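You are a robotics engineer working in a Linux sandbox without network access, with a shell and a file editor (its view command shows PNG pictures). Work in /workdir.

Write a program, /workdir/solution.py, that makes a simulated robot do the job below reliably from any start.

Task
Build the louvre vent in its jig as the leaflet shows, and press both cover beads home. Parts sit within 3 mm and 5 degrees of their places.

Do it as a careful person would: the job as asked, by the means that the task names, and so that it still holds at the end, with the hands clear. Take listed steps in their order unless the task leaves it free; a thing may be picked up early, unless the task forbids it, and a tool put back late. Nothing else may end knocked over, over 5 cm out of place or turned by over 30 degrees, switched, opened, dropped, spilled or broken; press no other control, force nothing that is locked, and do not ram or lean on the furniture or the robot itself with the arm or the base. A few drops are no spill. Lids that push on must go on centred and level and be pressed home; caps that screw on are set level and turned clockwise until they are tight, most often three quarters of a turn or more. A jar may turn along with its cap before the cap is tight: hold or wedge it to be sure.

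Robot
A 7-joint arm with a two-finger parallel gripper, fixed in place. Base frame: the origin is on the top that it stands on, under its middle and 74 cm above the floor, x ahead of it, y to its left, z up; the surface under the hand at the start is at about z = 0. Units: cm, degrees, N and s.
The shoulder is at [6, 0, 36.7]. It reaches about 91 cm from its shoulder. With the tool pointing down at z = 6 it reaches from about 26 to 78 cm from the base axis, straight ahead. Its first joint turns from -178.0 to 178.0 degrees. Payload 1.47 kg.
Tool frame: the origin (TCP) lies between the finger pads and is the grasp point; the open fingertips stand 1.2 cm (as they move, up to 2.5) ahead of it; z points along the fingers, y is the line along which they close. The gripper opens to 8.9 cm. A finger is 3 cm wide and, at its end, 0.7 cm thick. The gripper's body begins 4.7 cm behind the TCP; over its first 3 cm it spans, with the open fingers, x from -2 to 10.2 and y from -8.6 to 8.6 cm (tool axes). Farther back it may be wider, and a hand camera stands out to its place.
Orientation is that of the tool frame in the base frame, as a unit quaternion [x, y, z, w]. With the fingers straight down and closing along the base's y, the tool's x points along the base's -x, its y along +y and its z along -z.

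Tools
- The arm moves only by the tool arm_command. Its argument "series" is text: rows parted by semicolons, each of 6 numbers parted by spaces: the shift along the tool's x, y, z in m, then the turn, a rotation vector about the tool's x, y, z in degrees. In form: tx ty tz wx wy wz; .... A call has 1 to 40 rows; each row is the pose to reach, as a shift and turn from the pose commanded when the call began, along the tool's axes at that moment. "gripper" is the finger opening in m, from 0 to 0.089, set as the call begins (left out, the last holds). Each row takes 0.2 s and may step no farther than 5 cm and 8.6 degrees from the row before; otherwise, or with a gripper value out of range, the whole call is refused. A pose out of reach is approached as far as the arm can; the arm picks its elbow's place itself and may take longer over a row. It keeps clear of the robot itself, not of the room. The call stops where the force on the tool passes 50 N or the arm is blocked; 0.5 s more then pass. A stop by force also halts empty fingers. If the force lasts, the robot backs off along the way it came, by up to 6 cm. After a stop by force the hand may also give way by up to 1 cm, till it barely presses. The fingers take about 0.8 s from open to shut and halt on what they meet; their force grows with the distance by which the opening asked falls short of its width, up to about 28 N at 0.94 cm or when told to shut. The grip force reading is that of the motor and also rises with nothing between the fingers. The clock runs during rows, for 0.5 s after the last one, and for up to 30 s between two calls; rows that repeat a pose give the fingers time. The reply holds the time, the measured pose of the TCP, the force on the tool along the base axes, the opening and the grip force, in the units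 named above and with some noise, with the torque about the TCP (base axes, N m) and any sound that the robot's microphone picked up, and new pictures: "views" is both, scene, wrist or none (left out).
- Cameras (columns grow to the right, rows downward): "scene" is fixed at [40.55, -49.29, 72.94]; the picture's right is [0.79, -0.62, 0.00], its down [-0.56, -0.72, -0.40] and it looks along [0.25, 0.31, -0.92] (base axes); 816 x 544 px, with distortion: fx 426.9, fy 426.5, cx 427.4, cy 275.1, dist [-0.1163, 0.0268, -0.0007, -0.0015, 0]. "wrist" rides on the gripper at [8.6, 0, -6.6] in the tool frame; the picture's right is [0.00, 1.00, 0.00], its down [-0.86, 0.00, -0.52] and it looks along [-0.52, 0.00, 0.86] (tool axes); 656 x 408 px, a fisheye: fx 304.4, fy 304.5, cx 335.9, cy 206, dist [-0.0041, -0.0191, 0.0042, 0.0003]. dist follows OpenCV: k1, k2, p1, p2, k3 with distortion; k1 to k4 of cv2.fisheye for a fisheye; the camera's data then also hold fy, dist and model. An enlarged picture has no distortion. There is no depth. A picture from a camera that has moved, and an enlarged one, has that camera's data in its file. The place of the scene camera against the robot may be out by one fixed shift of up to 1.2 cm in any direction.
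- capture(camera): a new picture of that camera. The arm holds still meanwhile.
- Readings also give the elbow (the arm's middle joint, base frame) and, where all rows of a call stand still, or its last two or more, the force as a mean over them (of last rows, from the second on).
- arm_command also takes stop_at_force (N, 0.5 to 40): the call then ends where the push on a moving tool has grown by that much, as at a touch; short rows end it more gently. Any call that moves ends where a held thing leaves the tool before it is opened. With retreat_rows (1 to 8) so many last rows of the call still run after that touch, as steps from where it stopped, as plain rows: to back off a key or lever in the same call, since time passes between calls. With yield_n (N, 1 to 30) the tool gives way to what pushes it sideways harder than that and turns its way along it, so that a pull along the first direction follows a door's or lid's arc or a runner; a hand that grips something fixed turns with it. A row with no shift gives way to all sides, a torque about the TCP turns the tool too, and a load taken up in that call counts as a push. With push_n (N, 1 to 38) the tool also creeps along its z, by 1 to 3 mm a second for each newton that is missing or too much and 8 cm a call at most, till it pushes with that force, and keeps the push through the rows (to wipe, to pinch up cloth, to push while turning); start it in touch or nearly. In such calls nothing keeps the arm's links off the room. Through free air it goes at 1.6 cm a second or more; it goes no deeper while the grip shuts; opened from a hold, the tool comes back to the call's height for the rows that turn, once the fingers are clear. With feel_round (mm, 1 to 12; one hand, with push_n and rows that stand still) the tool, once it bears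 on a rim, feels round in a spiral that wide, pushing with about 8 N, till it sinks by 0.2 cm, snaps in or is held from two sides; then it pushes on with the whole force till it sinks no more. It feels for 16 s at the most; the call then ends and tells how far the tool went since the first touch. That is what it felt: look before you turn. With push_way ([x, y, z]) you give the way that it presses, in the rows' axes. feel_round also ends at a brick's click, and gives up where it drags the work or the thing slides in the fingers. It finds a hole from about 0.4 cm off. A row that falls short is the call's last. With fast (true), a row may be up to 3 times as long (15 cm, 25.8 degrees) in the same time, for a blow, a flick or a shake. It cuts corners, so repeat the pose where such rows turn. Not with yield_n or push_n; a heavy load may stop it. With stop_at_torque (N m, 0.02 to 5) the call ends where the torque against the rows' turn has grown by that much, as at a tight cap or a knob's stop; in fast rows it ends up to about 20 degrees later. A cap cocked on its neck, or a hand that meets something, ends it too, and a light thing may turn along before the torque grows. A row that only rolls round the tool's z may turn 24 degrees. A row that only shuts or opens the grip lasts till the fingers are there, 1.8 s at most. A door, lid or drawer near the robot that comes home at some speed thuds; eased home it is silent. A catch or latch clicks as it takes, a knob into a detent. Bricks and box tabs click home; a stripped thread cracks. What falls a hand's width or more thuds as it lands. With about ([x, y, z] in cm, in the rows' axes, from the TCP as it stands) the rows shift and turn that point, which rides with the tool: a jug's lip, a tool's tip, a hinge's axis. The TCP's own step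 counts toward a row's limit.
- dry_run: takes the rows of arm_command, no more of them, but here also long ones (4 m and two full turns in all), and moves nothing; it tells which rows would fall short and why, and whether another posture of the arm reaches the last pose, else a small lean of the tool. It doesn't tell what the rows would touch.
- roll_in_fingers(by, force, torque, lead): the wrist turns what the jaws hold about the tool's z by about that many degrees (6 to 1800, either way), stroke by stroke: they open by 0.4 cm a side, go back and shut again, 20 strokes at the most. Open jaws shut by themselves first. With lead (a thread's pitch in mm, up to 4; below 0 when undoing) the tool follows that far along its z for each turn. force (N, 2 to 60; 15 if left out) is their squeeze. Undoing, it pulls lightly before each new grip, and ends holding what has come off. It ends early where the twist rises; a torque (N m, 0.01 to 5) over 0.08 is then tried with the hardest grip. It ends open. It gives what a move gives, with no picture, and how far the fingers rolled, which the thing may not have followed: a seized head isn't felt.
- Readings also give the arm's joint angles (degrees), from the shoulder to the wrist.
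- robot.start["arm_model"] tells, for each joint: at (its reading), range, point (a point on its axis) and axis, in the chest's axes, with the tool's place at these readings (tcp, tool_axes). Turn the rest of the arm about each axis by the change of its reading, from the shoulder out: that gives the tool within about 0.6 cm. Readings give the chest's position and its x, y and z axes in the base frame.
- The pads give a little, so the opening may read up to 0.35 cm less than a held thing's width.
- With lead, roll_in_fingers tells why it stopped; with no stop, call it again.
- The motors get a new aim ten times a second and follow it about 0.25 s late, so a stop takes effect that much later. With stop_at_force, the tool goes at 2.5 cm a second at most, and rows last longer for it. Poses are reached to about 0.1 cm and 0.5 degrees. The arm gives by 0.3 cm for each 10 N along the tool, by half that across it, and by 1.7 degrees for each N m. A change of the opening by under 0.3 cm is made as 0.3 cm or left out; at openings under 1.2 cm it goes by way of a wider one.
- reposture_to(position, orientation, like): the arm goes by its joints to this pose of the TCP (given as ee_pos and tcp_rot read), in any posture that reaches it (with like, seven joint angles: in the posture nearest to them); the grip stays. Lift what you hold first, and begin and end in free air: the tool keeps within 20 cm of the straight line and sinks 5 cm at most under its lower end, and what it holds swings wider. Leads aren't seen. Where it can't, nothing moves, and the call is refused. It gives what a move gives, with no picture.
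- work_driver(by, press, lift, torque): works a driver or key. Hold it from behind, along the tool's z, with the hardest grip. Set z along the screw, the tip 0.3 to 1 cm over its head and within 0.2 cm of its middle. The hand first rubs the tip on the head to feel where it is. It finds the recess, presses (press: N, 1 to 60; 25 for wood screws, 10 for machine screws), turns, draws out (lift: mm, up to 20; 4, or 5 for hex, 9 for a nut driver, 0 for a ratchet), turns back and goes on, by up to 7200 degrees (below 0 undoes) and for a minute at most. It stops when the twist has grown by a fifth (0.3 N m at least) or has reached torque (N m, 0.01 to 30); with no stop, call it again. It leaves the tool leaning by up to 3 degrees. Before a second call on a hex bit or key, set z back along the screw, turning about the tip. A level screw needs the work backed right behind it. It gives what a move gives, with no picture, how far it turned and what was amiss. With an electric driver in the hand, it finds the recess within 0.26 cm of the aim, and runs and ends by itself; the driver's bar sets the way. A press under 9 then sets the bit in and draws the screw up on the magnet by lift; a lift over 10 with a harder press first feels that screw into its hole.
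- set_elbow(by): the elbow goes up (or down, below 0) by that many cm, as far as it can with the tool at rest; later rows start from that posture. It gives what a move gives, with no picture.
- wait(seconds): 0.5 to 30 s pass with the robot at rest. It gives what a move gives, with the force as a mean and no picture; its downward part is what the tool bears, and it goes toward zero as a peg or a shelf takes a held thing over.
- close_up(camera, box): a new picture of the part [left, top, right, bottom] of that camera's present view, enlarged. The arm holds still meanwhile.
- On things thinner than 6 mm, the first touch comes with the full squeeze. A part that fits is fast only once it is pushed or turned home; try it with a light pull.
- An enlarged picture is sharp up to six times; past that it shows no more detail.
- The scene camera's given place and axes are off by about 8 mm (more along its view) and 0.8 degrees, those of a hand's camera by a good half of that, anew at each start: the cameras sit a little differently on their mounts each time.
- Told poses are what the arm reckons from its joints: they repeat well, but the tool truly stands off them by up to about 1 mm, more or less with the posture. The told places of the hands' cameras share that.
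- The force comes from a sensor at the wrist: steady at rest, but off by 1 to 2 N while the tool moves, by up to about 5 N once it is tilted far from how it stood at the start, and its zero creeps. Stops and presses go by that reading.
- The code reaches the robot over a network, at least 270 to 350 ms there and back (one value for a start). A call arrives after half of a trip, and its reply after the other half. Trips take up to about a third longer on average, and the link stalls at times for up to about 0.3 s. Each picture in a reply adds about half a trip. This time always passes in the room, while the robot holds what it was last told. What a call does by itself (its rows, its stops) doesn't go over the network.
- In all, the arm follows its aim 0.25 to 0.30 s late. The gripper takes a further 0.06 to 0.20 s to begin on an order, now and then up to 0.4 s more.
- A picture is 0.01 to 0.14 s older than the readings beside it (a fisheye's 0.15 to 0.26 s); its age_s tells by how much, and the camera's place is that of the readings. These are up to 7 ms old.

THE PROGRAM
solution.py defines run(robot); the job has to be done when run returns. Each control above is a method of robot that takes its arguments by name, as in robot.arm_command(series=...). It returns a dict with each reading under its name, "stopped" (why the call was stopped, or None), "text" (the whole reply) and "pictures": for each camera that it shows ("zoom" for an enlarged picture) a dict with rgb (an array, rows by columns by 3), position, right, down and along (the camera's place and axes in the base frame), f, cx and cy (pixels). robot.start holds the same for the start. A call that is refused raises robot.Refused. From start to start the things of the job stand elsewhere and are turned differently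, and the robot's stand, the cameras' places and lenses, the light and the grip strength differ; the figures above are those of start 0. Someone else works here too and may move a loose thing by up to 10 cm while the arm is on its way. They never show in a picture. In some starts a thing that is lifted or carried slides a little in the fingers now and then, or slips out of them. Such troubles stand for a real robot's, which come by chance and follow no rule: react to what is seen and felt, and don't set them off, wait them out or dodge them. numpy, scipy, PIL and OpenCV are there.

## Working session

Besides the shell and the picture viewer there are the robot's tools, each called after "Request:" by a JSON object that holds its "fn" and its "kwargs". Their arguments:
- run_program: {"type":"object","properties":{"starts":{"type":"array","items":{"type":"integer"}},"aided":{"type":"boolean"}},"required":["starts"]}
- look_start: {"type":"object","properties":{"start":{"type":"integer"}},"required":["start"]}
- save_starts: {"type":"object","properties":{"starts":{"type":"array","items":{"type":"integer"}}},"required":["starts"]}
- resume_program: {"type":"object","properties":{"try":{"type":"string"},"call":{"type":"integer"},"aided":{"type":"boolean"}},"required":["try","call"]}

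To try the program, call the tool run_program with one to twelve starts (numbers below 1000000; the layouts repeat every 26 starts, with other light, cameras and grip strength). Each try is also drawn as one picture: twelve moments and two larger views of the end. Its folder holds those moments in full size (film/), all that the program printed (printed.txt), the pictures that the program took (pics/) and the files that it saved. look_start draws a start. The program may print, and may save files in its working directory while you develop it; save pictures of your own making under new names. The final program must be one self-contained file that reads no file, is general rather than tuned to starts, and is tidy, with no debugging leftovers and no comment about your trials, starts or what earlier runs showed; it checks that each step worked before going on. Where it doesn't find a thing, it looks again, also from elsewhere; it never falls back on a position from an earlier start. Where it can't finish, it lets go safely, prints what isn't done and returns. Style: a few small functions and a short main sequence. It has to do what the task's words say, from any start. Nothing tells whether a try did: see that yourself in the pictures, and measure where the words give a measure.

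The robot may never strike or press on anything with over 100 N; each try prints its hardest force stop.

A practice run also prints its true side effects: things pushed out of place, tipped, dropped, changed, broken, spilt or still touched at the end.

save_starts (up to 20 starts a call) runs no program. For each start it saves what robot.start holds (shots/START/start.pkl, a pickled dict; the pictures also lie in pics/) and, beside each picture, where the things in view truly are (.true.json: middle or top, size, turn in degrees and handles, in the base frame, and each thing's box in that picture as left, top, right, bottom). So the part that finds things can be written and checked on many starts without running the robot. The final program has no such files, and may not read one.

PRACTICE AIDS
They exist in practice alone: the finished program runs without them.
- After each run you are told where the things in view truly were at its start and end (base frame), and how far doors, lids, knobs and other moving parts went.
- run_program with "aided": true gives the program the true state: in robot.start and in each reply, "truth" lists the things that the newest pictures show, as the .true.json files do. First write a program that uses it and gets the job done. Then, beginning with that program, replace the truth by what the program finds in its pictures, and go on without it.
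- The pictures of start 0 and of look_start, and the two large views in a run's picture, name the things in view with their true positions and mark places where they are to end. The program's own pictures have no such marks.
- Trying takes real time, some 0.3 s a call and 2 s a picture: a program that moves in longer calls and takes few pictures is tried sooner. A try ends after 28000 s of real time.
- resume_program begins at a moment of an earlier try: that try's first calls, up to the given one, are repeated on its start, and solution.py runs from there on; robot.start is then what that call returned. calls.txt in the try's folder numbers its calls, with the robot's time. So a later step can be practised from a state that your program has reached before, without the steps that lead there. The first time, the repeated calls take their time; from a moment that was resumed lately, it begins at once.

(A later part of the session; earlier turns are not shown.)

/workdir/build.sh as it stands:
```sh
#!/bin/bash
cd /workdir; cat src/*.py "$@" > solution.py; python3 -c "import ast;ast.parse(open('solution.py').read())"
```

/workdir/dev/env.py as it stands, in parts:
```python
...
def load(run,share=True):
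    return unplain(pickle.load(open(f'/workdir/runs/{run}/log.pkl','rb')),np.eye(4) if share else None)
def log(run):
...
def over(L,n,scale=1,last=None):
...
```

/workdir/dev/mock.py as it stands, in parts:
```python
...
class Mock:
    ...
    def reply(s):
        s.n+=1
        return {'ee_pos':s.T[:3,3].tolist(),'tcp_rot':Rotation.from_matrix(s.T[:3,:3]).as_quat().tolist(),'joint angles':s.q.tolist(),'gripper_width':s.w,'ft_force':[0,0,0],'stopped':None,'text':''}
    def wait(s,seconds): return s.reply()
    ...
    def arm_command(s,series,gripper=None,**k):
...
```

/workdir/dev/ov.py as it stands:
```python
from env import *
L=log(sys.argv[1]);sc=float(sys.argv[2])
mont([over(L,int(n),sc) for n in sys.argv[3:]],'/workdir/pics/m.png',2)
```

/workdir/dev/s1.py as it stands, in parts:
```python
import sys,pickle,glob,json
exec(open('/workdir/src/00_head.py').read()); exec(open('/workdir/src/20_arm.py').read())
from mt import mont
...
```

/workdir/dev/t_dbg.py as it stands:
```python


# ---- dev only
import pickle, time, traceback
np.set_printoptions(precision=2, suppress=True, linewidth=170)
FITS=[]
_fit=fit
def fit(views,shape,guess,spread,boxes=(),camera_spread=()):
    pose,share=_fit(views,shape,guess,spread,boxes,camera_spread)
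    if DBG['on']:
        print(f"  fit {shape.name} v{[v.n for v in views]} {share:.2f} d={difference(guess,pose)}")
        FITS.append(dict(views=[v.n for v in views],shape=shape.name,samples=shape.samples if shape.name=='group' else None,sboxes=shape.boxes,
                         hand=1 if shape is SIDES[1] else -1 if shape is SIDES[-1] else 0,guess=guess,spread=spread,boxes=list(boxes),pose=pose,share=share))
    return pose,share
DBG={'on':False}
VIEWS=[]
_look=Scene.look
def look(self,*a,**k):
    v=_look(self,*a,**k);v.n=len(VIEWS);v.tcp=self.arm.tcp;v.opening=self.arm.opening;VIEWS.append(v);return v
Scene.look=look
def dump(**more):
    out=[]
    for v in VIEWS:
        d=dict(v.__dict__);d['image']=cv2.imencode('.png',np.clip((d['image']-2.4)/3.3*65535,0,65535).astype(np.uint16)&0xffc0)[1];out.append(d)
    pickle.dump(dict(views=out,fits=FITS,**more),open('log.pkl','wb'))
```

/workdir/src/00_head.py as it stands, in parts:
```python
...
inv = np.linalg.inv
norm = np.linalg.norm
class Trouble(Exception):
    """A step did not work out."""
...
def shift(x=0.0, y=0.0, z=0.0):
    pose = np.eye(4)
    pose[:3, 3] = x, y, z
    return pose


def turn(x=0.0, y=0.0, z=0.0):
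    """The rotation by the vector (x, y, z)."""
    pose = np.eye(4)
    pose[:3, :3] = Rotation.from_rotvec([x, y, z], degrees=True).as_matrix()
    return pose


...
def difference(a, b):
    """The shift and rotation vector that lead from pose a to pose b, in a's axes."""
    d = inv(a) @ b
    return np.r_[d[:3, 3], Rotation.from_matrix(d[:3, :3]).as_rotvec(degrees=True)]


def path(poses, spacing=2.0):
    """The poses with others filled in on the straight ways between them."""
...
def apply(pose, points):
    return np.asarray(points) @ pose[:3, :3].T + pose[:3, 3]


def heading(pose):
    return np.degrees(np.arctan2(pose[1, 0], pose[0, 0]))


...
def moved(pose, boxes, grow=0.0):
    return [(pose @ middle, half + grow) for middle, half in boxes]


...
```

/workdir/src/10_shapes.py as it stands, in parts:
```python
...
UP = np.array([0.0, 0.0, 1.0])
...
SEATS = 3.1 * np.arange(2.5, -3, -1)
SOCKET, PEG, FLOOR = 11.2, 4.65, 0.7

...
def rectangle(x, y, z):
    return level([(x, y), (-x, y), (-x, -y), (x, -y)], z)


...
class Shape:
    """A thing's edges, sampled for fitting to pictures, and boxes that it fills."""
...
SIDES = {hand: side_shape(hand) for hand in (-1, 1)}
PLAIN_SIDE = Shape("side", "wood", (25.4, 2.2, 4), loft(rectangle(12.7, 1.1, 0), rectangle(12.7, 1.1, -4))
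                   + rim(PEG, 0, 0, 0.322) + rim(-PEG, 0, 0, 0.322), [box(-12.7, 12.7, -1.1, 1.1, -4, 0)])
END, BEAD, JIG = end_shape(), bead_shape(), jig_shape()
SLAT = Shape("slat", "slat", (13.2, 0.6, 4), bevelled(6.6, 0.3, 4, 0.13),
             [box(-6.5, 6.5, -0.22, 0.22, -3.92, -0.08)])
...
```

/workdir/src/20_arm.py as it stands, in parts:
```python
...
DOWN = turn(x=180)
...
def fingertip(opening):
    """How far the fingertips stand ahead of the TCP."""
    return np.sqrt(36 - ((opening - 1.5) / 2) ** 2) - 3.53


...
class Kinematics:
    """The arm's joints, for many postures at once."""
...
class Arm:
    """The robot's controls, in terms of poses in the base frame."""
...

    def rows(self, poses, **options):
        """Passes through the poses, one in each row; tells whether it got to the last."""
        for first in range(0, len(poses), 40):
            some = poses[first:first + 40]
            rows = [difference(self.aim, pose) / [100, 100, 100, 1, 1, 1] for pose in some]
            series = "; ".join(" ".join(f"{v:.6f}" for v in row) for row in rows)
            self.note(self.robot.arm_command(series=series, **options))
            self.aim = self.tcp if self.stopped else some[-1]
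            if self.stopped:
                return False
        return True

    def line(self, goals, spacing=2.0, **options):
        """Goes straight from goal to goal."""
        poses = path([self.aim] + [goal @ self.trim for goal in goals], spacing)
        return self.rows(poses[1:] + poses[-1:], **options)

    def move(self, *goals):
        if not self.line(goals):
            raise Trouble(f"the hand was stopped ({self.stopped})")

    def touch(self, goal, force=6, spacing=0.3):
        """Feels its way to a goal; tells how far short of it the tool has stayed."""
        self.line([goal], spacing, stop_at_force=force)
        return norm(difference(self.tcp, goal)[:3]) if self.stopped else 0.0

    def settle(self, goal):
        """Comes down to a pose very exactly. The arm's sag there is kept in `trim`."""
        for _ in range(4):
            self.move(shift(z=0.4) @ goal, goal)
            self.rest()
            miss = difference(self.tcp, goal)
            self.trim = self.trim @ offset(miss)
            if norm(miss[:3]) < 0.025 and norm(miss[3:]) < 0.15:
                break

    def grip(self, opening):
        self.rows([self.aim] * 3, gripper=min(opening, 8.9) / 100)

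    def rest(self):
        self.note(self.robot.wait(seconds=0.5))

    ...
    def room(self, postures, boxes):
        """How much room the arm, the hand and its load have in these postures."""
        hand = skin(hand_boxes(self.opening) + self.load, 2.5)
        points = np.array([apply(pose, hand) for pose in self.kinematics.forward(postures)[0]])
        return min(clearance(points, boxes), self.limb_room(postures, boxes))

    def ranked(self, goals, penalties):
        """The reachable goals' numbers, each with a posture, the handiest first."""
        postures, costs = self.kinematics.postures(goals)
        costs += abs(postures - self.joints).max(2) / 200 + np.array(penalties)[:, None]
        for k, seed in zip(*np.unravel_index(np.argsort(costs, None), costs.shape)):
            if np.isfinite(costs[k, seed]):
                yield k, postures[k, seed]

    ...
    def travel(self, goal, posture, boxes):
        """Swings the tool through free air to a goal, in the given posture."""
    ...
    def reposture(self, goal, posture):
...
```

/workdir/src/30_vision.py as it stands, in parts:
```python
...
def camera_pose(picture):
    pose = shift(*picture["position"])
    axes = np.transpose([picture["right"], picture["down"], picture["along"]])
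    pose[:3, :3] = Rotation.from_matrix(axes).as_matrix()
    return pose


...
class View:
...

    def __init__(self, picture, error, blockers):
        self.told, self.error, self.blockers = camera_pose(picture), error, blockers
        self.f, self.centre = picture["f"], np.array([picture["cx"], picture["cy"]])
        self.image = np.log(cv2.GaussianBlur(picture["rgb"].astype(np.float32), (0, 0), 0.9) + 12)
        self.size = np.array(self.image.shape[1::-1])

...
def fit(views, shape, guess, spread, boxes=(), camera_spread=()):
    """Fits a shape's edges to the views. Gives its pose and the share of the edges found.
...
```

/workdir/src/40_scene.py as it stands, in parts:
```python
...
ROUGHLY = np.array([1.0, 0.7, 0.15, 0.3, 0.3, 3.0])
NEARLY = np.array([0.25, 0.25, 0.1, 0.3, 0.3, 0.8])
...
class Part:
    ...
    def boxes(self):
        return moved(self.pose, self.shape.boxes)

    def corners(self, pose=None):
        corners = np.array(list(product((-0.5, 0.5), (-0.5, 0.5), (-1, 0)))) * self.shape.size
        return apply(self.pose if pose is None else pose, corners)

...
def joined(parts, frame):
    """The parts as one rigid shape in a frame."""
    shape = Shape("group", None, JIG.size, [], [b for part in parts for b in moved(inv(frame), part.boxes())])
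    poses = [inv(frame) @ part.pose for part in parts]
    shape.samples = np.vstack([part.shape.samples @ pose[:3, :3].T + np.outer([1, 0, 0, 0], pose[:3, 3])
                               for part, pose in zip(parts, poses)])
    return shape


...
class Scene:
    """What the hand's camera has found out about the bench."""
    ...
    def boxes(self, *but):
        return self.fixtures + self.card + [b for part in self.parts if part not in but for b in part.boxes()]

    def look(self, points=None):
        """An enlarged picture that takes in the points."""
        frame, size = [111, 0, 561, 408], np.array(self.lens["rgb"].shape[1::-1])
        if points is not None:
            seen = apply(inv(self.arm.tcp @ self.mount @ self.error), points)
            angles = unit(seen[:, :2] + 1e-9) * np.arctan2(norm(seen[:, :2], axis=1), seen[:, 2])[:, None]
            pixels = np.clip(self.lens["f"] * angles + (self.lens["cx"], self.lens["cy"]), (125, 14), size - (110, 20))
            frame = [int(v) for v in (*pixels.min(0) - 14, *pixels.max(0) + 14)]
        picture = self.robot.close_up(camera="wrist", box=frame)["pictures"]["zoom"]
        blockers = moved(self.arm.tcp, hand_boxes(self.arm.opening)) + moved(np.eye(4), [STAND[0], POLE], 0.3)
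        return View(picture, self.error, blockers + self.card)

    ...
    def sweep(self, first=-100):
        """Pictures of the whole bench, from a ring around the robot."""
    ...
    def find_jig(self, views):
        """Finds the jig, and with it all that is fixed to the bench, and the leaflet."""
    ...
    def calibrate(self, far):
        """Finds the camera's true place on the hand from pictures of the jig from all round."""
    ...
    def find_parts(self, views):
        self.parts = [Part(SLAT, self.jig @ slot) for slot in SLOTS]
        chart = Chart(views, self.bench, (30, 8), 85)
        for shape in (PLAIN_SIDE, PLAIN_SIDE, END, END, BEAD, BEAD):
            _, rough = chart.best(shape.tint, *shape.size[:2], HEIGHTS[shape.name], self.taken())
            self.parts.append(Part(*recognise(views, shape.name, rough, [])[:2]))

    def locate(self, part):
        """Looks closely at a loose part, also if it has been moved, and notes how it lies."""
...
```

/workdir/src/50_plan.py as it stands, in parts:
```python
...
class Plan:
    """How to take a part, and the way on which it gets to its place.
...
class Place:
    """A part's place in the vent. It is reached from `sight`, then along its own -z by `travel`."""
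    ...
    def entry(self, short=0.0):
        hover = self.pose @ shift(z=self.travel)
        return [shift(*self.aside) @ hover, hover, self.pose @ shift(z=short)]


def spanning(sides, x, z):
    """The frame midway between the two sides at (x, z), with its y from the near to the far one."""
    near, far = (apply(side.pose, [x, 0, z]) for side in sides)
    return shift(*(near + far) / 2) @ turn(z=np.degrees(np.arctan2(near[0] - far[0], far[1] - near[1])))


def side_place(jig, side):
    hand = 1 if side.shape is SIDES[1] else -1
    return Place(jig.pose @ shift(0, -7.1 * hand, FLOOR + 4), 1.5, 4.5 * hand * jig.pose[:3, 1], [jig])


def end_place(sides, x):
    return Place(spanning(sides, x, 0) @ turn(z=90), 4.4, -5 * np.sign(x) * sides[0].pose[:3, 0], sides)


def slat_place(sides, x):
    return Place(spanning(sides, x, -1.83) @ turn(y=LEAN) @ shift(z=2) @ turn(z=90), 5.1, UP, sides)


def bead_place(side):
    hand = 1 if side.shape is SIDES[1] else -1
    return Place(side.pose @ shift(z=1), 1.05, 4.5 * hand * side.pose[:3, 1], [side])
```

```bash
cd /workdir
python3 - <<'E'
p='src/20_arm.py';s=open(p).read()
a=s.index('    def rows(self');b=s.index('    def grip(self')
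s=s[:a]+'''    def rows(self, poses, **options):
        """Passes through the poses, one in each row; tells whether it got to the last."""
        for first in range(0, len(poses), 40):
            some = poses[first:first + 40]
            rows = [difference(self.aim, pose) / [100, 100, 100, 1, 1, 1] for pose in some]
            series = "; ".join(" ".join(f"{v:.6f}" for v in row) for row in rows)
            self.note(self.robot.arm_command(series=series, **options))
            if self.stopped:
                self.aim = min(path([self.aim] + some, 0.04),
                               key=lambda pose: norm((pose - self.tcp @ self.trim)[:3]))
                return False
            self.aim = some[-1]
        return True

    def line(self, goals, spacing=2.0, **options):
        """Goes straight from goal to goal, making up for the sag that is kept in `trim`."""
        poses = path([self.aim] + [goal @ self.trim for goal in goals], spacing)
        return self.rows(poses[1:] + poses[-1:], **options)

    def move(self, *goals):
        if not self.line(goals):
            raise Trouble(f"the hand was stopped ({self.stopped})")

    def touch(self, goal, force=6, spacing=0.3):
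        """Feels its way to a goal; tells how far short of it the tool has stayed."""
        self.line([goal], spacing, stop_at_force=force)
        return norm(difference(self.tcp, goal)[:3])

    def push(self, direction, force, **options):
        """Presses in a direction of the base frame."""
        way = direction @ self.aim[:3, :3]
        self.rows([self.aim] * 6, push_n=force, push_way=way.tolist(), **options)
        self.aim = shift(*0.03 * (self.force @ -direction) * direction) @ self.tcp @ self.trim

'''+s[b:]
open(p,'w').write(s)

p='src/30_vision.py';s=open(p).read()
s=s.replace('''    def __init__(self, picture, error, blockers):
        self.told, self.error, self.blockers = camera_pose(picture), error, blockers
''','''    def __init__(self, picture, error, blockers):
        self.told, self.error, self.blockers = camera_pose(picture), error, blockers
''')
s+='''

def refit(views, shape, guess, spread, boxes=()):
    """Like `fit`, but casts farther about while too few of the edges are found."""
    best = fit(views, shape, guess, spread, boxes)
    for scale in (2.5, 6):
        if best[1] < 0.8:
            pose = fit(views, shape, guess, scale * np.array(spread), boxes)[0]
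            best = max(best, fit(views, shape, pose, spread, boxes), key=lambda found: found[1])
    return best
'''
open(p,'w').write(s)

p='src/40_scene.py';s=open(p).read()
s=s.replace('''        blockers = moved(self.arm.tcp, hand_boxes''','''        picture["position"] = (self.arm.tcp @ self.mount)[:3, 3]
        blockers = moved(self.arm.tcp, hand_boxes''')
s=s.replace('''    shape = Shape("group", None, JIG.size, [], [b for part in parts for b in moved(inv(frame), part.boxes())])''','''    shape = Shape("group", None, JIG.size, [], moved(inv(frame), [b for part in parts for b in part.boxes()]))''')
open(p,'w').write(s)

p='src/10_shapes.py';s=open(p).read()
s=s.replace("SOCKET, PEG, FLOOR = 11.2, 4.65, 0.7","SOCKET, PEG, FLOOR = 11.2, 4.65, 0.75")
open(p,'w').write(s)
p='src/50_plan.py';s=open(p).read()
s=s.replace("Place(spanning(sides, x, 0) @ turn(z=90), 4.4, -5 * np.sign(x) * sides[0].pose[:3, 0], sides)","Place(spanning(sides, x, 0) @ turn(z=90), 4.3, 0.4 * UP, sides)")
s=s.replace("turn(z=90), 5.1, UP, sides)","turn(z=90), 5.1, 0.4 * UP, sides)")
open(p,'w').write(s)
E
cat > src/60_work.py <<'E'


# ---------------------------------------------------------------- handling the parts

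IN_HAND = np.array([0.15, 0.03, 0.08, 0.1, 0.6, 0.1])
EITHER_WAY = [np.eye(4), turn(z=180)]


class Fitter:
    """Takes parts and puts them in their places."""

    def __init__(self, arm, scene):
        self.arm, self.scene, self.part, self.held = arm, scene, None, None

    def pick(self, part, plan):
        arm, scene, width = self.arm, self.scene, part.shape.size[1]
        arm.grip(width + 2 * plan.gap)
        arm.travel(shift(z=8) @ part.pose @ plan.spin @ plan.grasp, plan.pick_posture, scene.boxes())
        pose, share = fit([scene.look(part.corners())], part.shape, part.pose, NEARLY, scene.boxes(part))
        if share < 0.55:
            raise Trouble(f"the {part.name} is no longer where it was")
        part.pose = pose
        goal = part.pose @ plan.spin @ plan.grasp
        arm.trim = inv(arm.tcp) @ arm.aim
        if arm.touch(goal, spacing=0.5) > 0.3:
            arm.move(shift(z=8) @ goal)
            raise Trouble(f"the fingers met something beside the {part.name}")
        print("   pick miss", difference(arm.tcp, goal))
        arm.grip(0)
        if not -0.45 < arm.opening - width < 0.15:
            arm.grip(width + 2 * plan.gap)
            arm.move(shift(z=8) @ goal)
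            raise Trouble(f"the fingers did not close on the {part.name}")
        self.part, self.held = part, inv(plan.grasp)
        arm.load = moved(self.held, part.shape.boxes)
        arm.move(*[pose @ inv(plan.exit[0]) @ goal for pose in plan.exit[1:]])
        self.check_grip()

    def check_grip(self):
        if self.arm.opening < self.part.shape.size[1] - 0.45:
            raise Trouble(f"the {self.part.name} has slipped out of the fingers")

    def sight(self, place):
        """Looks at the held part and at its place from one spot; gives the place as seen."""
        arm, scene, part = self.arm, self.scene, self.part
        arm.rest()
        self.check_grip()
        views = [scene.look()]
        if part.name == "end":
            views.append(scene.look(apply(arm.tcp @ self.held, rectangle(6.7, 2, 0)) + 0))
        pose, share = refit(views, part.shape, arm.tcp @ self.held, IN_HAND)
        self.held, arm.trim = inv(arm.tcp) @ pose, inv(arm.tcp) @ arm.aim
        print("   trim", difference(np.eye(4), arm.trim))
        others = [b for other in scene.parts if other not in place.mates + [part] for b in other.boxes()]
        seat, found = fit(views, joined(place.mates, place.pose), place.pose, [0.12, 0.12, 0.12, 0.2, 0.2, 0.2],
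                          others + moved(pose, part.shape.boxes))
        if min(share, found) < 0.5:
            raise Trouble(f"the {part.name} and its place are not clear in the picture")
        return seat

    def insert(self, plan, place, short):
        arm, part = self.arm, self.part
        arm.travel(plan.entry[0] @ plan.grasp, plan.place_posture, self.scene.boxes(part))
        self.check_grip()
        for attempt in range(3):
            arm.move(plan.entry[1] @ inv(self.held))
            seat = self.sight(place)
            hover, mouth, goal = (seat @ shift(z=z) @ inv(self.held) for z in (place.travel, max(0, place.travel - 1.1), short))
            arm.move(hover)
            print("   hover miss", difference(arm.tcp, hover))
            left = arm.touch(mouth, spacing=0.15)
            print("   mouth left", round(left, 2), difference(arm.tcp, mouth), arm.force, bool(arm.stopped))
            if left > 0.3 and attempt:
                arm.push(-seat[:3, 2], 10, feel_round=2)
                print("   felt", arm.text[-300:])
                left = norm(difference(arm.tcp, mouth)[:3]) * (difference(arm.tcp, mouth)[2] > 0)
            if left < 0.3:
                left = arm.touch(goal, 15)
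                print("   left", round(left, 2), difference(arm.tcp, goal), arm.force, bool(arm.stopped))
                if left < 0.3:
                    break
            if part.name == "bead" and left < 0.7:
                break
            arm.move(hover)
        else:
            raise Trouble("does not go in")
        part.pose, part.built_in = place.pose, True
        arm.grip(part.shape.size[1] + 0.7)
        arm.load, self.part = [], None
        arm.move(arm.tcp @ shift(z=-8))
        arm.rest()
        view = self.scene.look(part.corners())
        seat, found = fit([view], joined(place.mates, place.pose), place.pose, [0.12, 0.12, 0.12, 0.2, 0.2, 0.2], [b for other in self.scene.parts if other not in place.mates for b in other.boxes()])
        pose, share = refit([view], part.shape, seat, [0.1, 0.05, 0.15, 0.2, 0.5, 0.2], [b for other in self.scene.parts if other is not part for b in other.boxes()])
        print("   CHECK", part.name, difference(seat, pose), round(share, 2))

    def press(self, bead):
        arm = self.arm
        arm.grip(0)
        for x in (PEG, -PEG):
            options = list(product((0, 180), range(-45, 46, 15)))
            goals = [bead.pose @ shift(x) @ turn(z=flip) @ shift(z=1.5 * abs(np.sin(np.radians(pitch)))) @ DOWN @ turn(y=pitch) @ shift(z=-fingertip(0))
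                     for flip, pitch in options]
            for k, posture in arm.ranked([shift(z=3) @ goal for goal in goals], [(pitch / 25) ** 2 for _, pitch in options]):
                if arm.room(posture[None], self.scene.boxes()) > 1:
                    break
            arm.travel(shift(z=3) @ goals[k], posture, self.scene.boxes())
            arm.touch(shift(z=-0.3) @ goals[k], 5)
            print("   press at", round(difference(arm.tcp, goals[k])[2], 2), arm.force)
            arm.push(-UP, 38)
            print("   pressed", round(difference(arm.tcp, goals[k])[2], 2), arm.force, arm.text[-200:])
            arm.move(shift(z=3) @ goals[k])

    def build_in(self, part, place, short=0.0):
        plan = Plan(self.arm, self.scene, part, place.entry(short), EITHER_WAY[:1 + (part.name != "side")])
        self.pick(part, plan)
        self.insert(plan, place, short)
E
cat >> dev/t_dbg.py <<'E'
import base64,zlib,sys
RESUME=None
class Counting:
    def __init__(s,robot): s.r,s.n,s.start,s.Refused=robot,0,robot.start,robot.Refused
    def __getattr__(s,name):
        def call(**k):
            r=getattr(s.r,name)(**k);s.n+=1;return r
        return call
_note=Arm.note
def note(self,reply):
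    _note(self,reply);self.text=reply.get('text','');self.time=reply.get('time_s')
    if 'sound' in reply and reply['sound']: print('   SOUND',reply['sound'])
Arm.note=note
SH={'s1':SIDES[1],'s-1':SIDES[-1],'sp':PLAIN_SIDE,'e':END,'b':BEAD,'l':SLAT}
CHECK=[]
def checkpoint(arm,sc,label):
    arm.rest()
    lens={k:(v if k!='rgb' else v.shape) for k,v in sc.lens.items()}
    st=dict(n=arm.robot.n,label=label,kin=dict(arm.kinematics.__dict__),aim=arm.aim,trim=arm.trim,lens=lens,
            scene={k:v for k,v in sc.__dict__.items() if k not in('robot','arm','lens','parts','views')},
            parts=[{**p.__dict__,'shape':[k for k,v in SH.items() if v is p.shape][0]} for p in sc.parts])
    CHECK.append((st['n'],label,pickle.dumps(st)));print(f'== {label} call {st["n"]} t={arm.time}')
def setup(robot):
    robot=Counting(robot)
    if RESUME is None:
        arm=Arm(robot);return arm,Scene(robot,arm)
    st=pickle.loads(zlib.decompress(base64.b64decode(RESUME)));robot.n=st['n']
    arm=Arm.__new__(Arm);arm.robot=robot;arm.kinematics=Kinematics.__new__(Kinematics);arm.kinematics.__dict__.update(st['kin'])
    arm.note(robot.start);arm.aim,arm.trim,arm.load=st['aim'],st['trim'],[]
    sc=Scene.__new__(Scene);sc.__dict__.update(st['scene']);sc.robot,sc.arm=robot,arm;sc.lens={**st['lens'],'rgb':np.zeros(st['lens']['rgb'],np.uint8)}
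    sc.parts=[]
    for d in st['parts']:
        p=Part.__new__(Part);p.__dict__.update(d);p.shape=SH[d['shape']];sc.parts.append(p)
    return arm,sc
E
cat > dev/res.sh <<'E'
#!/bin/bash
# res.sh RUNPREFIX CALL tail...
cd /workdir; python3 - "$1" "$2" > /tmp/resume.py <<'P'
import sys,glob,pickle,base64,zlib
L=pickle.load(open(glob.glob(f'/workdir/runs/{sys.argv[1]}*/log.pkl')[0],'rb'))
c=[c for c in L['check'] if c[0]==int(sys.argv[2])][0]
print('RESUME=%r'%base64.b64encode(zlib.compress(c[2])))
P
shift 2; ./build.sh dev/t_dbg.py /tmp/resume.py "$@"
E
chmod +x dev/res.sh
cat > dev/t_a.py <<'E'
def run(robot):
    arm,sc=setup(robot);F=Fitter(arm,sc)
    try:
        if RESUME is None:
            V=sc.sweep();sc.find_jig(V);sc.find_parts(V);sc.calibrate(V);sc.find_parts(V)
            print('jig',sc.jig[:3,3],heading(sc.jig),'err',difference(np.eye(4),sc.error))
        DBG['on']=True
        P=lambda name:[p for p in sc.parts if p.name==name]
        J=Part(JIG,sc.jig)
        for s in P('side'):
            if not s.built_in: checkpoint(arm,sc,'side');sc.locate(s);F.build_in(s,side_place(J,s))
        sides=sorted(P('side'),key=lambda s:s.shape is SIDES[-1])
        def survey():
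            checkpoint(arm,sc,'survey')
            vs=[]
            for x in (8,-8):
                vs.append(sc.view(apply(sc.jig@shift(x),rectangle(7,9,4.7)),12,sides))
            for s in sides:
                s.pose,_=fit(vs,s.shape,s.pose,[.1,.1,.05,.2,.1,.3],sc.boxes(s)[len(sc.fixtures):]+J.boxes())
                print('side in jig',difference(sc.jig,s.pose))
            fit(vs,JIG,sc.jig,[.1,.1,.05,.2,.1,.3],sc.boxes()[len(sc.fixtures):])
        if not P('end')[0].built_in: survey()
        for e,x in zip(P('end'),(SOCKET,-SOCKET)):
            if not e.built_in: checkpoint(arm,sc,'end');sc.locate(e);F.build_in(e,end_place(sides,x))
        if not P('slat')[0].built_in: survey()
        for s,x in zip(P('slat'),SEATS):
            if not s.built_in: checkpoint(arm,sc,'slat');F.build_in(s,slat_place(sides,x),2.9*(x==SEATS[0]))
        for b,s in zip(P('bead'),sides):
            if not b.built_in:
                checkpoint(arm,sc,'bead')
                b.pose,_=fit([sc.view(b.corners(),17,[b])],BEAD,shift(*b.pose[:2,3],2.1)@turn(z=heading(b.pose)),ROUGHLY)
                F.build_in(b,bead_place(s));checkpoint(arm,sc,'press');F.press(b)
        survey()
    except Exception:
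        traceback.print_exc(file=sys.stdout)
    dump(jig=sc.jig,check=CHECK)
E
./build.sh dev/t_dbg.py dev/t_a.py
```

```text
(no output)
```

Request:
{"fn": "run_program", "kwargs": {"starts": [24]}}

```text
start 24: the program ran to its end; ended at 693 s after 369 calls; force stops 0; side effects: none; picture: runs/015_start24/film.png
truly, at the start (base frame, cm): louvre slat middle [40.0, -34.3, 2.5], turned -90.0 degrees; louvre slat middle [40.0, -37.8, 2.5], turned -90.0 degrees; louvre slat middle [40.0, -41.3, 2.5], turned -90.0 degrees; louvre slat middle [40.0, -44.8, 2.5], turned -90.0 degrees; louvre slat middle [40.0, -48.3, 2.5], turned -90.0 degrees; louvre slat middle [40.0, -51.8, 2.5], turned -90.0 degrees; louvre side middle [28.4, 6.0, 2.0], turned -11.0 degrees; louvre end middle [23.4, -42.4, 2.0], turned -35.0 degrees; louvre side middle [30.6, 12.4, 2.0], turned 0.0 degrees; louvre end middle [9.7, -43.7, 2.0], turned 21.0 degrees; cover bead middle [38.9, 20.5, 1.2], turned -6.0 degrees; cover bead middle [40.0, 26.7, 1.2], turned 0.0 degrees; leaflet middle [57.5, -5.1, 13.3], turned -87.0 degrees
truly, at the end (base frame, cm): louvre slat middle [35.0, -20.3, 3.0], turned -90.0 degrees; louvre slat middle [35.0, -17.2, 3.0], turned -90.0 degrees; louvre slat middle [35.0, -14.1, 3.0], turned -90.0 degrees; louvre slat middle [35.0, -11.0, 3.0], turned -90.0 degrees; louvre slat middle [35.0, -7.9, 3.0], turned -90.0 degrees; louvre slat middle [35.0, -4.8, 3.0], turned 90.0 degrees; louvre side middle [27.9, -12.5, 2.8], turned -90.0 degrees; louvre end middle [35.0, -23.7, 2.8], turned 90.0 degrees; louvre side middle [42.1, -12.5, 2.8], turned -90.0 degrees; louvre end middle [35.0, -1.3, 2.8], turned 90.0 degrees;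 cover bead middle [42.1, -12.5, 4.9], turned -90.0 degrees; cover bead middle [27.9, -12.5, 4.9], turned -90.0 degrees; leaflet middle [57.5, -5.1, 13.3], turned -87.0 degrees
.02  0.    0.01  0.12  0.19 -0.05] 0.57
== press call 313 t=598.0
   press at 0.14 [-0.8 -0.5  0.5]
   pressed -0.01 [-8.2  8.  37.4] , -5.78, 65.0]
joints allow a turn about the tool's z of: [160.0, -260.0]
chest position: [-0.02, 0.01, 36.72]
chest axes: [[1.0, 0.0, 0.0004], [0.0, 1.0, -0.0002], [-0.0004, 0.0002, 1.0]]
heard: snap
   press at 0.04 [-0.2 -0.8  0.1]
   pressed 0.01 [-6.1  5.2 37. ] lbow: [13.61, -5.41, 64.99]
joints allow a turn about the tool's z of: [160.0, -190.0]
chest position: [-0.02, 0.0, 36.72]
chest axes: [[1.0, 0.0, 0.0003], [0.0, 1.0, -0.0001], [-0.0003, 0.0001, 1.0]]
== bead call 325 t=620.2
  fit bead v[60] 0.77 d=[-0.04  0.02 -0.02  0.07 -0.33  0.05]
  fit bead v[61] 0.96 d=[ 0.07  0.01 -0.06  0.    0.01 -0.07]
   pick miss [ 0.02  0.01 -0.01 -0.05  0.13 -0.  ]
  fit bead v[62] 0.84 d=[ 0.13 -0.03  0.08 -0.   -0.08 -0.04]
   trim [-0.05 -0.03 -0.05  0.01  0.02  0.12]
  fit group v[62] 0.89 d=[-0.01 -0.   -0.05  0.05 -0.03  0.06]
   hover miss [ 0.07  0.   -0.01  0.06 -0.03  0.02]
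   mouth left 0.1 [ 0.    0.05  0.08  0.22 -0.03 -0.06] [-1.8 -0.3  1.4] False
   left 0.1 [ 0.    0.05  0.08  0.14 -0.11 -0.06] [-2.  -0.7  1.1] False
  fit group v[63] 0.91 d=[ 0.04 -0.1   0.01 -0.01  0.01  0.11]
  fit bead v[63] 0.65 d=[ 0.01  0.    0.05 -0.    0.39 -0.11]
  fit bead v[63] 0.68 d=[ 0.02  0.04 -0.34  0.01  2.16 -0.12]
  fit bead v[63] 0.69 d=[ 0.01  0.01 -0.01 -0.    0.08 -0.06]
  fit bead v[63] 0.67 d=[ 0.02  0.04 -0.36  0.    2.29 -0.12]
  fit bead v[63] 0.69 d=[ 0.01  0.01  0.01 -0.   -0.   -0.06]
   CHECK bead [ 0.02  0.05 -0.35  0.    2.24 -0.18] 0.69
== press call 351 t=663.8
   press at 0.07 [0.  0.  1.3]
   pressed -0.04 [-12.4   6.9  37.8]  -5.81, 62.89]
joints allow a turn about the tool's z of: [160.0, -290.0]
chest position: [-0.03, 0.01, 36.72]
chest axes: [[1.0, 0.0, 0.0005], [0.0, 1.0, -0.0002], [-0.0005, 0.0002, 1.0]]
heard: snap
   press at -0.06 [-0.1 -0.3  0.6]
   pressed -0.04 [-10.5   3.4  35.8] 
elbow: [18.3, -2.69, 63.7]
joints allow a turn about the tool's z of: [150.0, -300.0]
chest position: [-0.03, 0.0, 36.72]
chest axes: [[1.0, 0.0, 0.0005], [0.0, 1.0, -0.0001], [-0.0005, 0.0001, 1.0]]
== survey call 363 t=686.3
  fit side v[64, 65] 0.80 d=[-0.   -0.06  0.01  0.08 -0.02  0.01]
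side in jig [ 0.   -7.13  4.81 -0.14 -0.02  0.03]
  fit side v[64, 65] 0.91 d=[-0.03 -0.03 -0.   -0.03 -0.01 -0.07]
side in jig [-0.03  7.1   4.84 -0.02 -0.03 -0.09]
  fit jig v[64, 65] 0.93 d=[-0.04 -0.02 -0.04  0.06 -0.1  -0.03]
```

```bash
cd /workdir && cp solution.py dev/sol_015.py; grep -v -E "^(joints|chest|elbow)" runs/015_start24/printed.txt | cut -c1-100 | head -150
```

```text
jig [ 34.96 -12.52   0.  ] -90.01188864278032 err [-0.22 -0.02  0.72 -0.03 -0.23 -0.08]
== side call 44 t=103.3
  fit side v[14] 0.95 d=[-0.07  0.06  0.08  0.   -0.01 -0.1 ]
  fit side v[14] 0.97 d=[ 0.03 -0.    0.07  0.02  0.09  0.01]
  fit side v[15] 0.97 d=[ 0.04 -0.02  0.01  0.02 -0.17 -0.04]
   pick miss [-0.06  0.03 -0.05 -0.   -0.11  0.04]
  fit side v[16] 0.95 d=[-0.09 -0.    0.03  0.    0.19 -0.04]
   trim [-0.02 -0.03 -0.02  0.18 -0.05  0.15]
  fit group v[16] 0.91 d=[-0.19  0.03 -0.03 -0.08  0.02  0.12]
   hover miss [0.01 0.05 0.05 0.07 0.13 0.02]
   mouth left 0.56 [ 0.12  0.07  0.54 -0.03  0.21 -0.13] [-0.7 -0.3  0.1] True
  fit side v[17] 0.95 d=[ 0.01 -0.02 -0.01  0.   -0.1  -0.01]
   trim [-0.   -0.04 -0.02 -0.04  0.09 -0.25]
  fit group v[17] 0.89 d=[-0.04  0.   -0.02 -0.09  0.03  0.13]
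   hover miss [-0.03  0.09 -0.01  0.02 -0.06  0.5 ]
   mouth left 0.53 [ 0.09  0.09  0.51  0.01 -0.39  0.42] [-1.2 -0.2  0. ] True
   felt es: [-19.5, 23.4, -3.9, 139.1, 34.8, 27.0, 33.9]
the tool went since the first touch: [-0.24, -0.27, -0.45]
  fit side v[18] 0.84 d=[-0.05 -0.01  0.11  0.   -1.69 -0.11]
   trim [ 0.18 -0.5  -0.26  0.5   0.15 -1.01]
  fit group v[18] 0.88 d=[-0.19  0.03 -0.04 -0.05 -0.02  0.09]
   hover miss [-0.1   0.01 -0.03  0.11 -0.31  0.25]
   mouth left 0.13 [-0.1  -0.07 -0.02  0.22 -0.15 -0.09] [-0.9 -0.4 -1.2] False
   left 0.21 [-0.11 -0.04  0.17  0.05  0.34 -0.15] [-1.5 -0.6  2.7] False
  fit group v[19] 0.76 d=[ 0.03 -0.04  0.04 -0.01  0.04  0.02]
  fit side v[19] 0.95 d=[-0.03  0.02  0.06  0.04 -0.25  0.04]
   CHECK side [-0.03  0.02  0.06  0.04 -0.25  0.04] 0.95
== side call 80 t=181.5
  fit side v[20] 0.95 d=[-0.07  0.08  0.09  0.    0.01 -0.14]
  fit side v[20] 0.97 d=[ 0.01  0.    0.08 -0.02  0.08  0.01]
  fit side v[21] 0.97 d=[ 0.01 -0.04  0.01 -0.03 -0.2  -0.03]
   pick miss [-0.09 -0.04 -0.03  0.08  0.11 -0.12]
  fit side v[22] 0.94 d=[-0.07 -0.03 -0.01 -0.01 -0.25 -0.03]
   trim [ 0.01 -0.02  0.03  0.18 -0.21  0.15]
  fit group v[22] 0.92 d=[-0.03 -0.01 -0.01 -0.13 -0.02  0.01]
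   hover miss [ 0.01  0.04  0.01  0.07  0.12 -0.35]
   mouth left 0.08 [-0.03  0.07 -0.02 -0.01  0.04 -0.34] [-0.2 -0.6 -1.8] False
   left 0.12 [ 0.02  0.04  0.11  0.1  -0.04 -0.19] [-1.8 -0.2  3.5] False
  fit group v[23] 0.84 d=[ 0.    0.03  0.06  0.01 -0.05 -0.05]
  fit side v[23] 0.97 d=[ 0.03  0.    0.04 -0.02 -0.16 -0.04]
   CHECK side [ 0.03  0.    0.04 -0.02 -0.16 -0.04] 0.97
== survey call 103 t=224.3
  fit side v[24, 25] 0.95 d=[ 0.03 -0.02  0.04 -0.08 -0.02 -0.15]
side in jig [ 0.03 -7.12  4.79 -0.08 -0.02 -0.15]
  fit side v[24, 25] 0.92 d=[ 0.01 -0.01  0.08  0.03 -0.02  0.05]
side in jig [ 0.01  7.09  4.83  0.03 -0.02  0.05]
  fit jig v[24, 25] 0.92 d=[-0.04 -0.   -0.11  0.12  0.02  0.04]
== end call 110 t=232.9
  fit end v[26] 0.97 d=[-0.    0.1  -0.06  0.03 -0.03  0.15]
  fit end v[26] 0.97 d=[-0.   -0.   -0.06  0.04 -0.02 -0.  ]
  fit end v[27] 0.96 d=[ 0.05  0.01  0.04 -0.11  0.08  0.02]
   pick miss [-0.02 -0.03 -0.06  0.17  0.11 -0.23]
  fit end v[28, 29] 0.93 d=[-0.02 -0.06  0.02  0.01 -0.23  0.11]
   trim [ 0.01  0.07 -0.01 -0.11  0.11 -0.32]
  fit group v[28, 29] 0.84 d=[ 0.01  0.   -0.   -0.01  0.02  0.04]
   hover miss [ 0.01 -0.12  0.02 -0.13 -0.13  0.33]
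   mouth left 0.07 [-0.02 -0.06  0.03 -0.13 -0.13  0.33] [-0.2  0.2 -0.5] False
   left 0.07 [-0.02 -0.05  0.05 -0.13 -0.13  0.33] [ 0.   0.  -0.7] False
  fit group v[30] 0.84 d=[ 0.01  0.01 -0.02  0.05 -0.09  0.07]
  fit end v[30] 0.96 d=[ 0.04 -0.01  0.08 -0.01  0.01  0.16]
   CHECK end [ 0.04 -0.01  0.08 -0.01  0.01  0.16] 0.96
== end call 134 t=276.2
  fit end v[31] 0.97 d=[ 0.04  0.08 -0.04  0.05  0.05 -0.03]
  fit end v[31] 0.97 d=[ 0.   -0.   -0.03  0.06  0.05  0.01]
  fit end v[32] 0.98 d=[ 0.06 -0.02 -0.01 -0.06 -0.04  0.  ]
   pick miss [ 0.07 -0.01 -0.03  0.07  0.16  0.05]
  fit end v[33, 34] 0.93 d=[ 0.06 -0.02  0.05  0.01 -0.08  0.02]
   trim [ 0.   -0.03  0.04 -0.02  0.06 -0.09]
  fit group v[33, 34] 0.84 d=[0.03 0.   0.05 0.13 0.07 0.01]
   hover miss [-0.02  0.06  0.03  0.09 -0.08 -0.11]
   mouth left 0.05 [-0.01  0.05 -0.02  0.09 -0.08 -0.11] [-0.2 -0.2 -1. ] False
   left 0.04 [-0.01  0.04 -0.    0.09 -0.08 -0.11] [-0.3  0.1 -0.9] False
  fit group v[35] 0.92 d=[ 0.06  0.05  0.03  0.15  0.14 -0.11]
  fit end v[35] 0.96 d=[ 0.05 -0.    0.01 -0.01 -0.35  0.07]
   CHECK end [ 0.05 -0.    0.01 -0.01 -0.35  0.07] 0.96
== survey call 159 t=320.5
  fit side v[36, 37] 0.97 d=[-0.03  0.04  0.01 -0.13  0.01  0.17]
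side in jig [ 0.   -7.07  4.8  -0.22 -0.    0.02]
  fit side v[36, 37] 0.99 d=[-0.    0.04  0.02 -0.02  0.   -0.08]
side in jig [ 0.    7.13  4.85  0.01 -0.02 -0.02]
  fit jig v[36, 37] 0.94 d=[ 0.01  0.01 -0.12  0.22 -0.01  0.02]
== slat call 166 t=329.4
  fit slat v[38] 0.86 d=[ 0.01  0.11  0.07 -0.1   0.02  0.03]
   pick miss [-0.02  0.04  0.01 -0.24  0.14  0.33]
  fit slat v[39] 0.84 d=[ 0.05  0.01 -0.    0.    0.12 -0.02]
   trim [ 0.05  0.01  0.02  0.13 -0.09  0.22]
  fit group v[39] 0.88 d=[ 0.05  0.01 -0.04 -0.05  0.13 -0.09]
   hover miss [ 0.03 -0.02 -0.02  0.19  0.29 -0.05]
   mouth left 0.08 [-0.03 -0.04  0.05 -0.32  0.29 -0.05] [-0.4 -0.8 -1. ] False
   left 0.07 [-0.03 -0.04  0.04 -0.32  0.29 -0.05] [-0.3 -0.8 -1.1] False
  fit group v[40] 0.76 d=[ 0.01  0.05 -0.02 -0.02  0.03 -0.08]
  fit slat v[40] 0.75 d=[ 0.   -0.01  0.17 -0.01  0.02  0.09]
  fit slat v[40] 0.97 d=[-0.11 -0.01  1.12  0.04  0.18  0.08]
  fit slat v[40] 0.97 d=[-0.02  0.    0.13  0.01  0.02 -0.  ]
   CHECK slat [-0.14 -0.01  1.25  0.05  0.2   0.08] 0.97
== slat call 186 t=365.6
  fit slat v[41] 0.83 d=[ 0.05  0.09  0.06 -0.11 -0.02  0.02]
   pick miss [ 0.01 -0.01 -0.03 -0.24 -0.02 -0.01]
  fit slat v[42] 0.85 d=[ 0.01  0.02  0.01 -0.01 -0.03  0.  ]
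   trim [ 0.   -0.03  0.04 -0.01  0.14 -0.06]
  fit group v[42] 0.88 d=[ 0.03  0.01 -0.02 -0.02  0.04 -0.08]
   hover miss [-0.02  0.06 -0.02  0.    0.2   0.02]
   mouth left 0.01 [ 0.   -0.01  0.    0.15  0.16  0.13] [0.  0.  0.3] False
   left 0.03 [ 0.01 -0.02 -0.01  0.15  0.16  0.13] [-0.3  0.7  2.5] False
  fit group v[43] 0.83 d=[ 0.06 -0.03  0.01 -0.06  0.1  -0.09]
  fit slat v[43] 0.98 d=[ 0.   -0.02  0.1   0.    0.02  0.07]
   CHECK slat [ 0.   -0.02  0.1   0.    0.02  0.07] 0.98
== slat call 206 t=401.2
  fit slat v[44] 0.87 d=[ 0.02  0.09  0.05 -0.1   0.03  0.03]
   pick miss [ 0.02  0.   -0.01 -0.02 -0.31 -0.01]
  fit slat v[45] 0.78 d=[ 0.04  0.02 -0.   -0.    0.03 -0.01]
  fit slat v[45] 0.80 d=[ 0.11  0.02 -0.    0.01  0.6  -0.  ]
  fit slat v[45] 0.79 d=[ 0.    0.   -0.    0.    0.05  0.  ]
  fit slat v[45] 0.80 d=[ 0.09  0.01  0.03  0.    0.94 -0.01]
  fit slat v[45] 0.80 d=[-0.    0.   -0.01  0.    0.07  0.01]
   trim [ 0.03  0.01  0.03 -0.01  0.14 -0.06]
  fit group v[45] 0.86 d=[ 0.04 -0.03  0.01 -0.1   0.08 -0.05]
   hover miss [-0.03  0.01  0.01  0.23 -0.07  0.01]
   mouth left 0.04 [-0.04  0.02 -0.01  0.23 -0.07  0.01] [-0.2 -0.5 -0.9] False
   left 0.14 [ 0.01 -0.03  0.13  0.23 -0.32  0.04] [ 0.5 -1.6  2.5] False
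  fit group v[46] 0.85 d=[ 0.02 -0.03  0.03 -0.06  0.16 -0.07]
  fit slat v[46] 0.98 d=[-0.   -0.01  0.11  0.    0.02  0.09]
   CHECK slat [-0.   -0.01  0.11  0.    0.02  0.09] 0.98
== slat call 226 t=436.9
  fit slat v[47] 0.86 d=[ 0.07  0.09  0.07 -0.11  0.01  0.04]
   pick miss [-0.01  0.04 -0.02  0.22  0.01 -0.14]
  fit slat v[48] 0.82 d=[-0.01  0.01 -0.01  0.01  0.12 -0.02]
   trim [ 0.01  0.    0.02 -0.12  0.25 -0.02]
  fit group v[48] 0.83 d=[ 0.01 -0.01  0.01 -0.08  0.12  0.01]
   hover miss [ 0.01  0.01 -0.01 -0.04 -0.41  0.08]
   mouth left 0.03 [ 0.01  0.01  0.02 -0.04 -0.41  0.08] [-0.5 -0.5 -1.1] False
   left 0.09 [ 0.03 -0.05  0.08 -0.04 -0.26  0.01] [-1.1 -1.8  0. ] False
  fit group v[49] 0.86 d=[ 0.01 -0.03  0.02 -0.08  0.11 -0.07]
  fit slat v[49] 0.98 d=[-0.   -0.01  0.12  0.    0.03  0.1 ]
   CHECK slat [-0.   -0.01  0.12  0.    0.03  0.1 ] 0.98
== slat call 246 t=471.9
  fit slat v[50] 0.87 d=[ 0.05  0.11  0.07 -0.1  -0.02  0.02]
   pick miss [-0.02 -0.01 -0.01  0.1  -0.02 -0.12]
  fit slat v[51] 0.81 d=[-0.01  0.   -0.02 -0.    0.05 -0.02]
   trim [ 0.02  0.    0.01 -0.01 -0.08 -0.14]
  fit group v[51] 0.89 d=[ 0.01 -0.02  0.02 -0.06  0.06  0.01]
   hover miss [-0.01 -0.03  0.    0.04  0.29  0.2 ]
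   mouth left 0.04 [ 0.04 -0.02 -0.    0.04  0.18  0.16] [-0.8 -0.6 -1. ] False
   left 0.07 [ 0.02 -0.    0.07  0.04  0.18  0.16] [ 1.1 -1.8  2. ] False
  fit group v[52] 0.87 d=[ 0.   -0.02  0.04 -0.05  0.15 -0.1 ]
  fit slat v[52] 0.98 d=[-0.   -0.01  0.11  0.    0.02  0.12]
   CHECK slat [-0.   -0.01  0.11  0.    0.02  0.12] 0.98
== slat call 266 t=508.2
  fit slat v[53] 0.81 d=[ 0.05  0.08  0.06 -0.11  0.02  0.02]
   pick miss [-0.01 -0.02  0.04 -0.24 -0.33  0.11]
```

View /workdir/runs/015_start24/film.png

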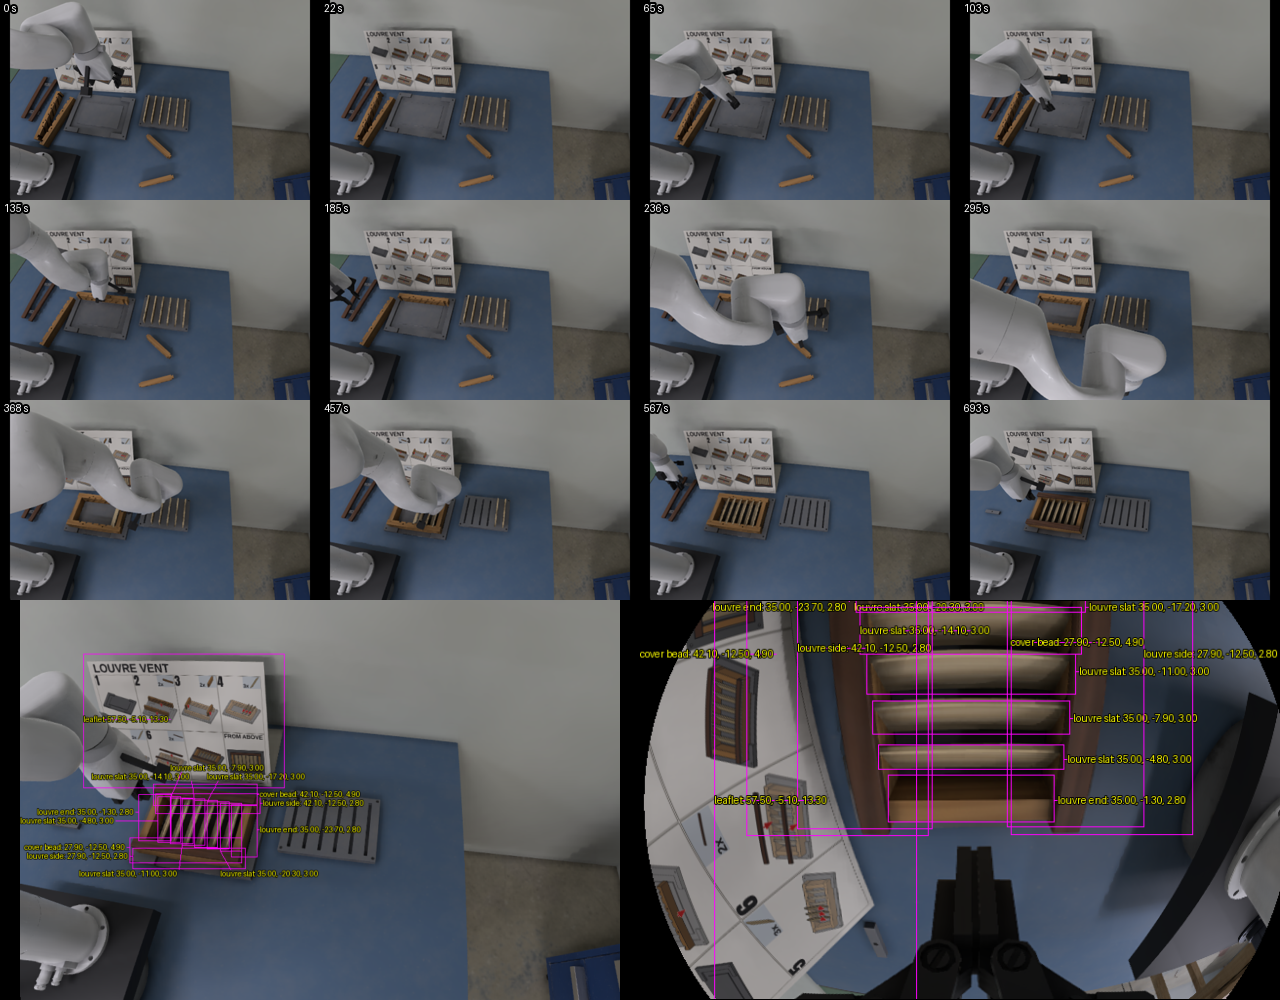

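```bash
cd /workdir && cat > dev/t_db.py <<'E'
def run(robot):
    arm,sc=setup(robot)
    G=shift(38,-15,20)@turn(z=20)@DOWN
    arm.travel(G,next(arm.ranked([G],[0]))[1],sc.boxes())
    r=robot.wait(seconds=.5);print([k for k in r])
    def rep(label,goal):
        print(f'{label:18s}',difference(goal,arm.tcp),arm.joints)
    rep('start',G)
    for name,a in (('yaw+',turn(z=5)),('yaw-',turn(z=-5)),('roll+',turn(x=5)),('roll-',turn(x=-5)),('y+',shift(y=4)),('y-',shift(y=-4)),('x+',shift(x=4)),('z-',shift(z=-5))):
        arm.move(G@a);arm.move(G);rep(name,G)
        arm.line([G@shift(z=1)],.15);rep('   down1',G@shift(z=1))
    g=G@shift(z=1)
    for k in range(5):
        g=g@shift(z=.3)@turn(z=.15);arm.line([g],.15);rep('yawstep',g)
    for k in range(5):
        g=g@shift(z=.3)@turn(z=-.15);arm.line([g],.15);rep('yawback',g)
    for k in range(4):
        g=g@shift(y=.03,z=.3);arm.line([g],.15);rep('ystep',g)
    for k in range(4):
        g=g@shift(y=-.03,z=.3);arm.line([g],.15);rep('yback',g)
    for k in range(3):
        arm.move(G@shift(y=4)@turn(z=5));arm.reposture(G,arm.joints);arm.rest();rep('reposture',G)
        arm.line([G@shift(z=1)],.15);rep('   down1',G@shift(z=1))
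E
./build.sh dev/t_dbg.py dev/t_db.py
```

```text
(no output)
```

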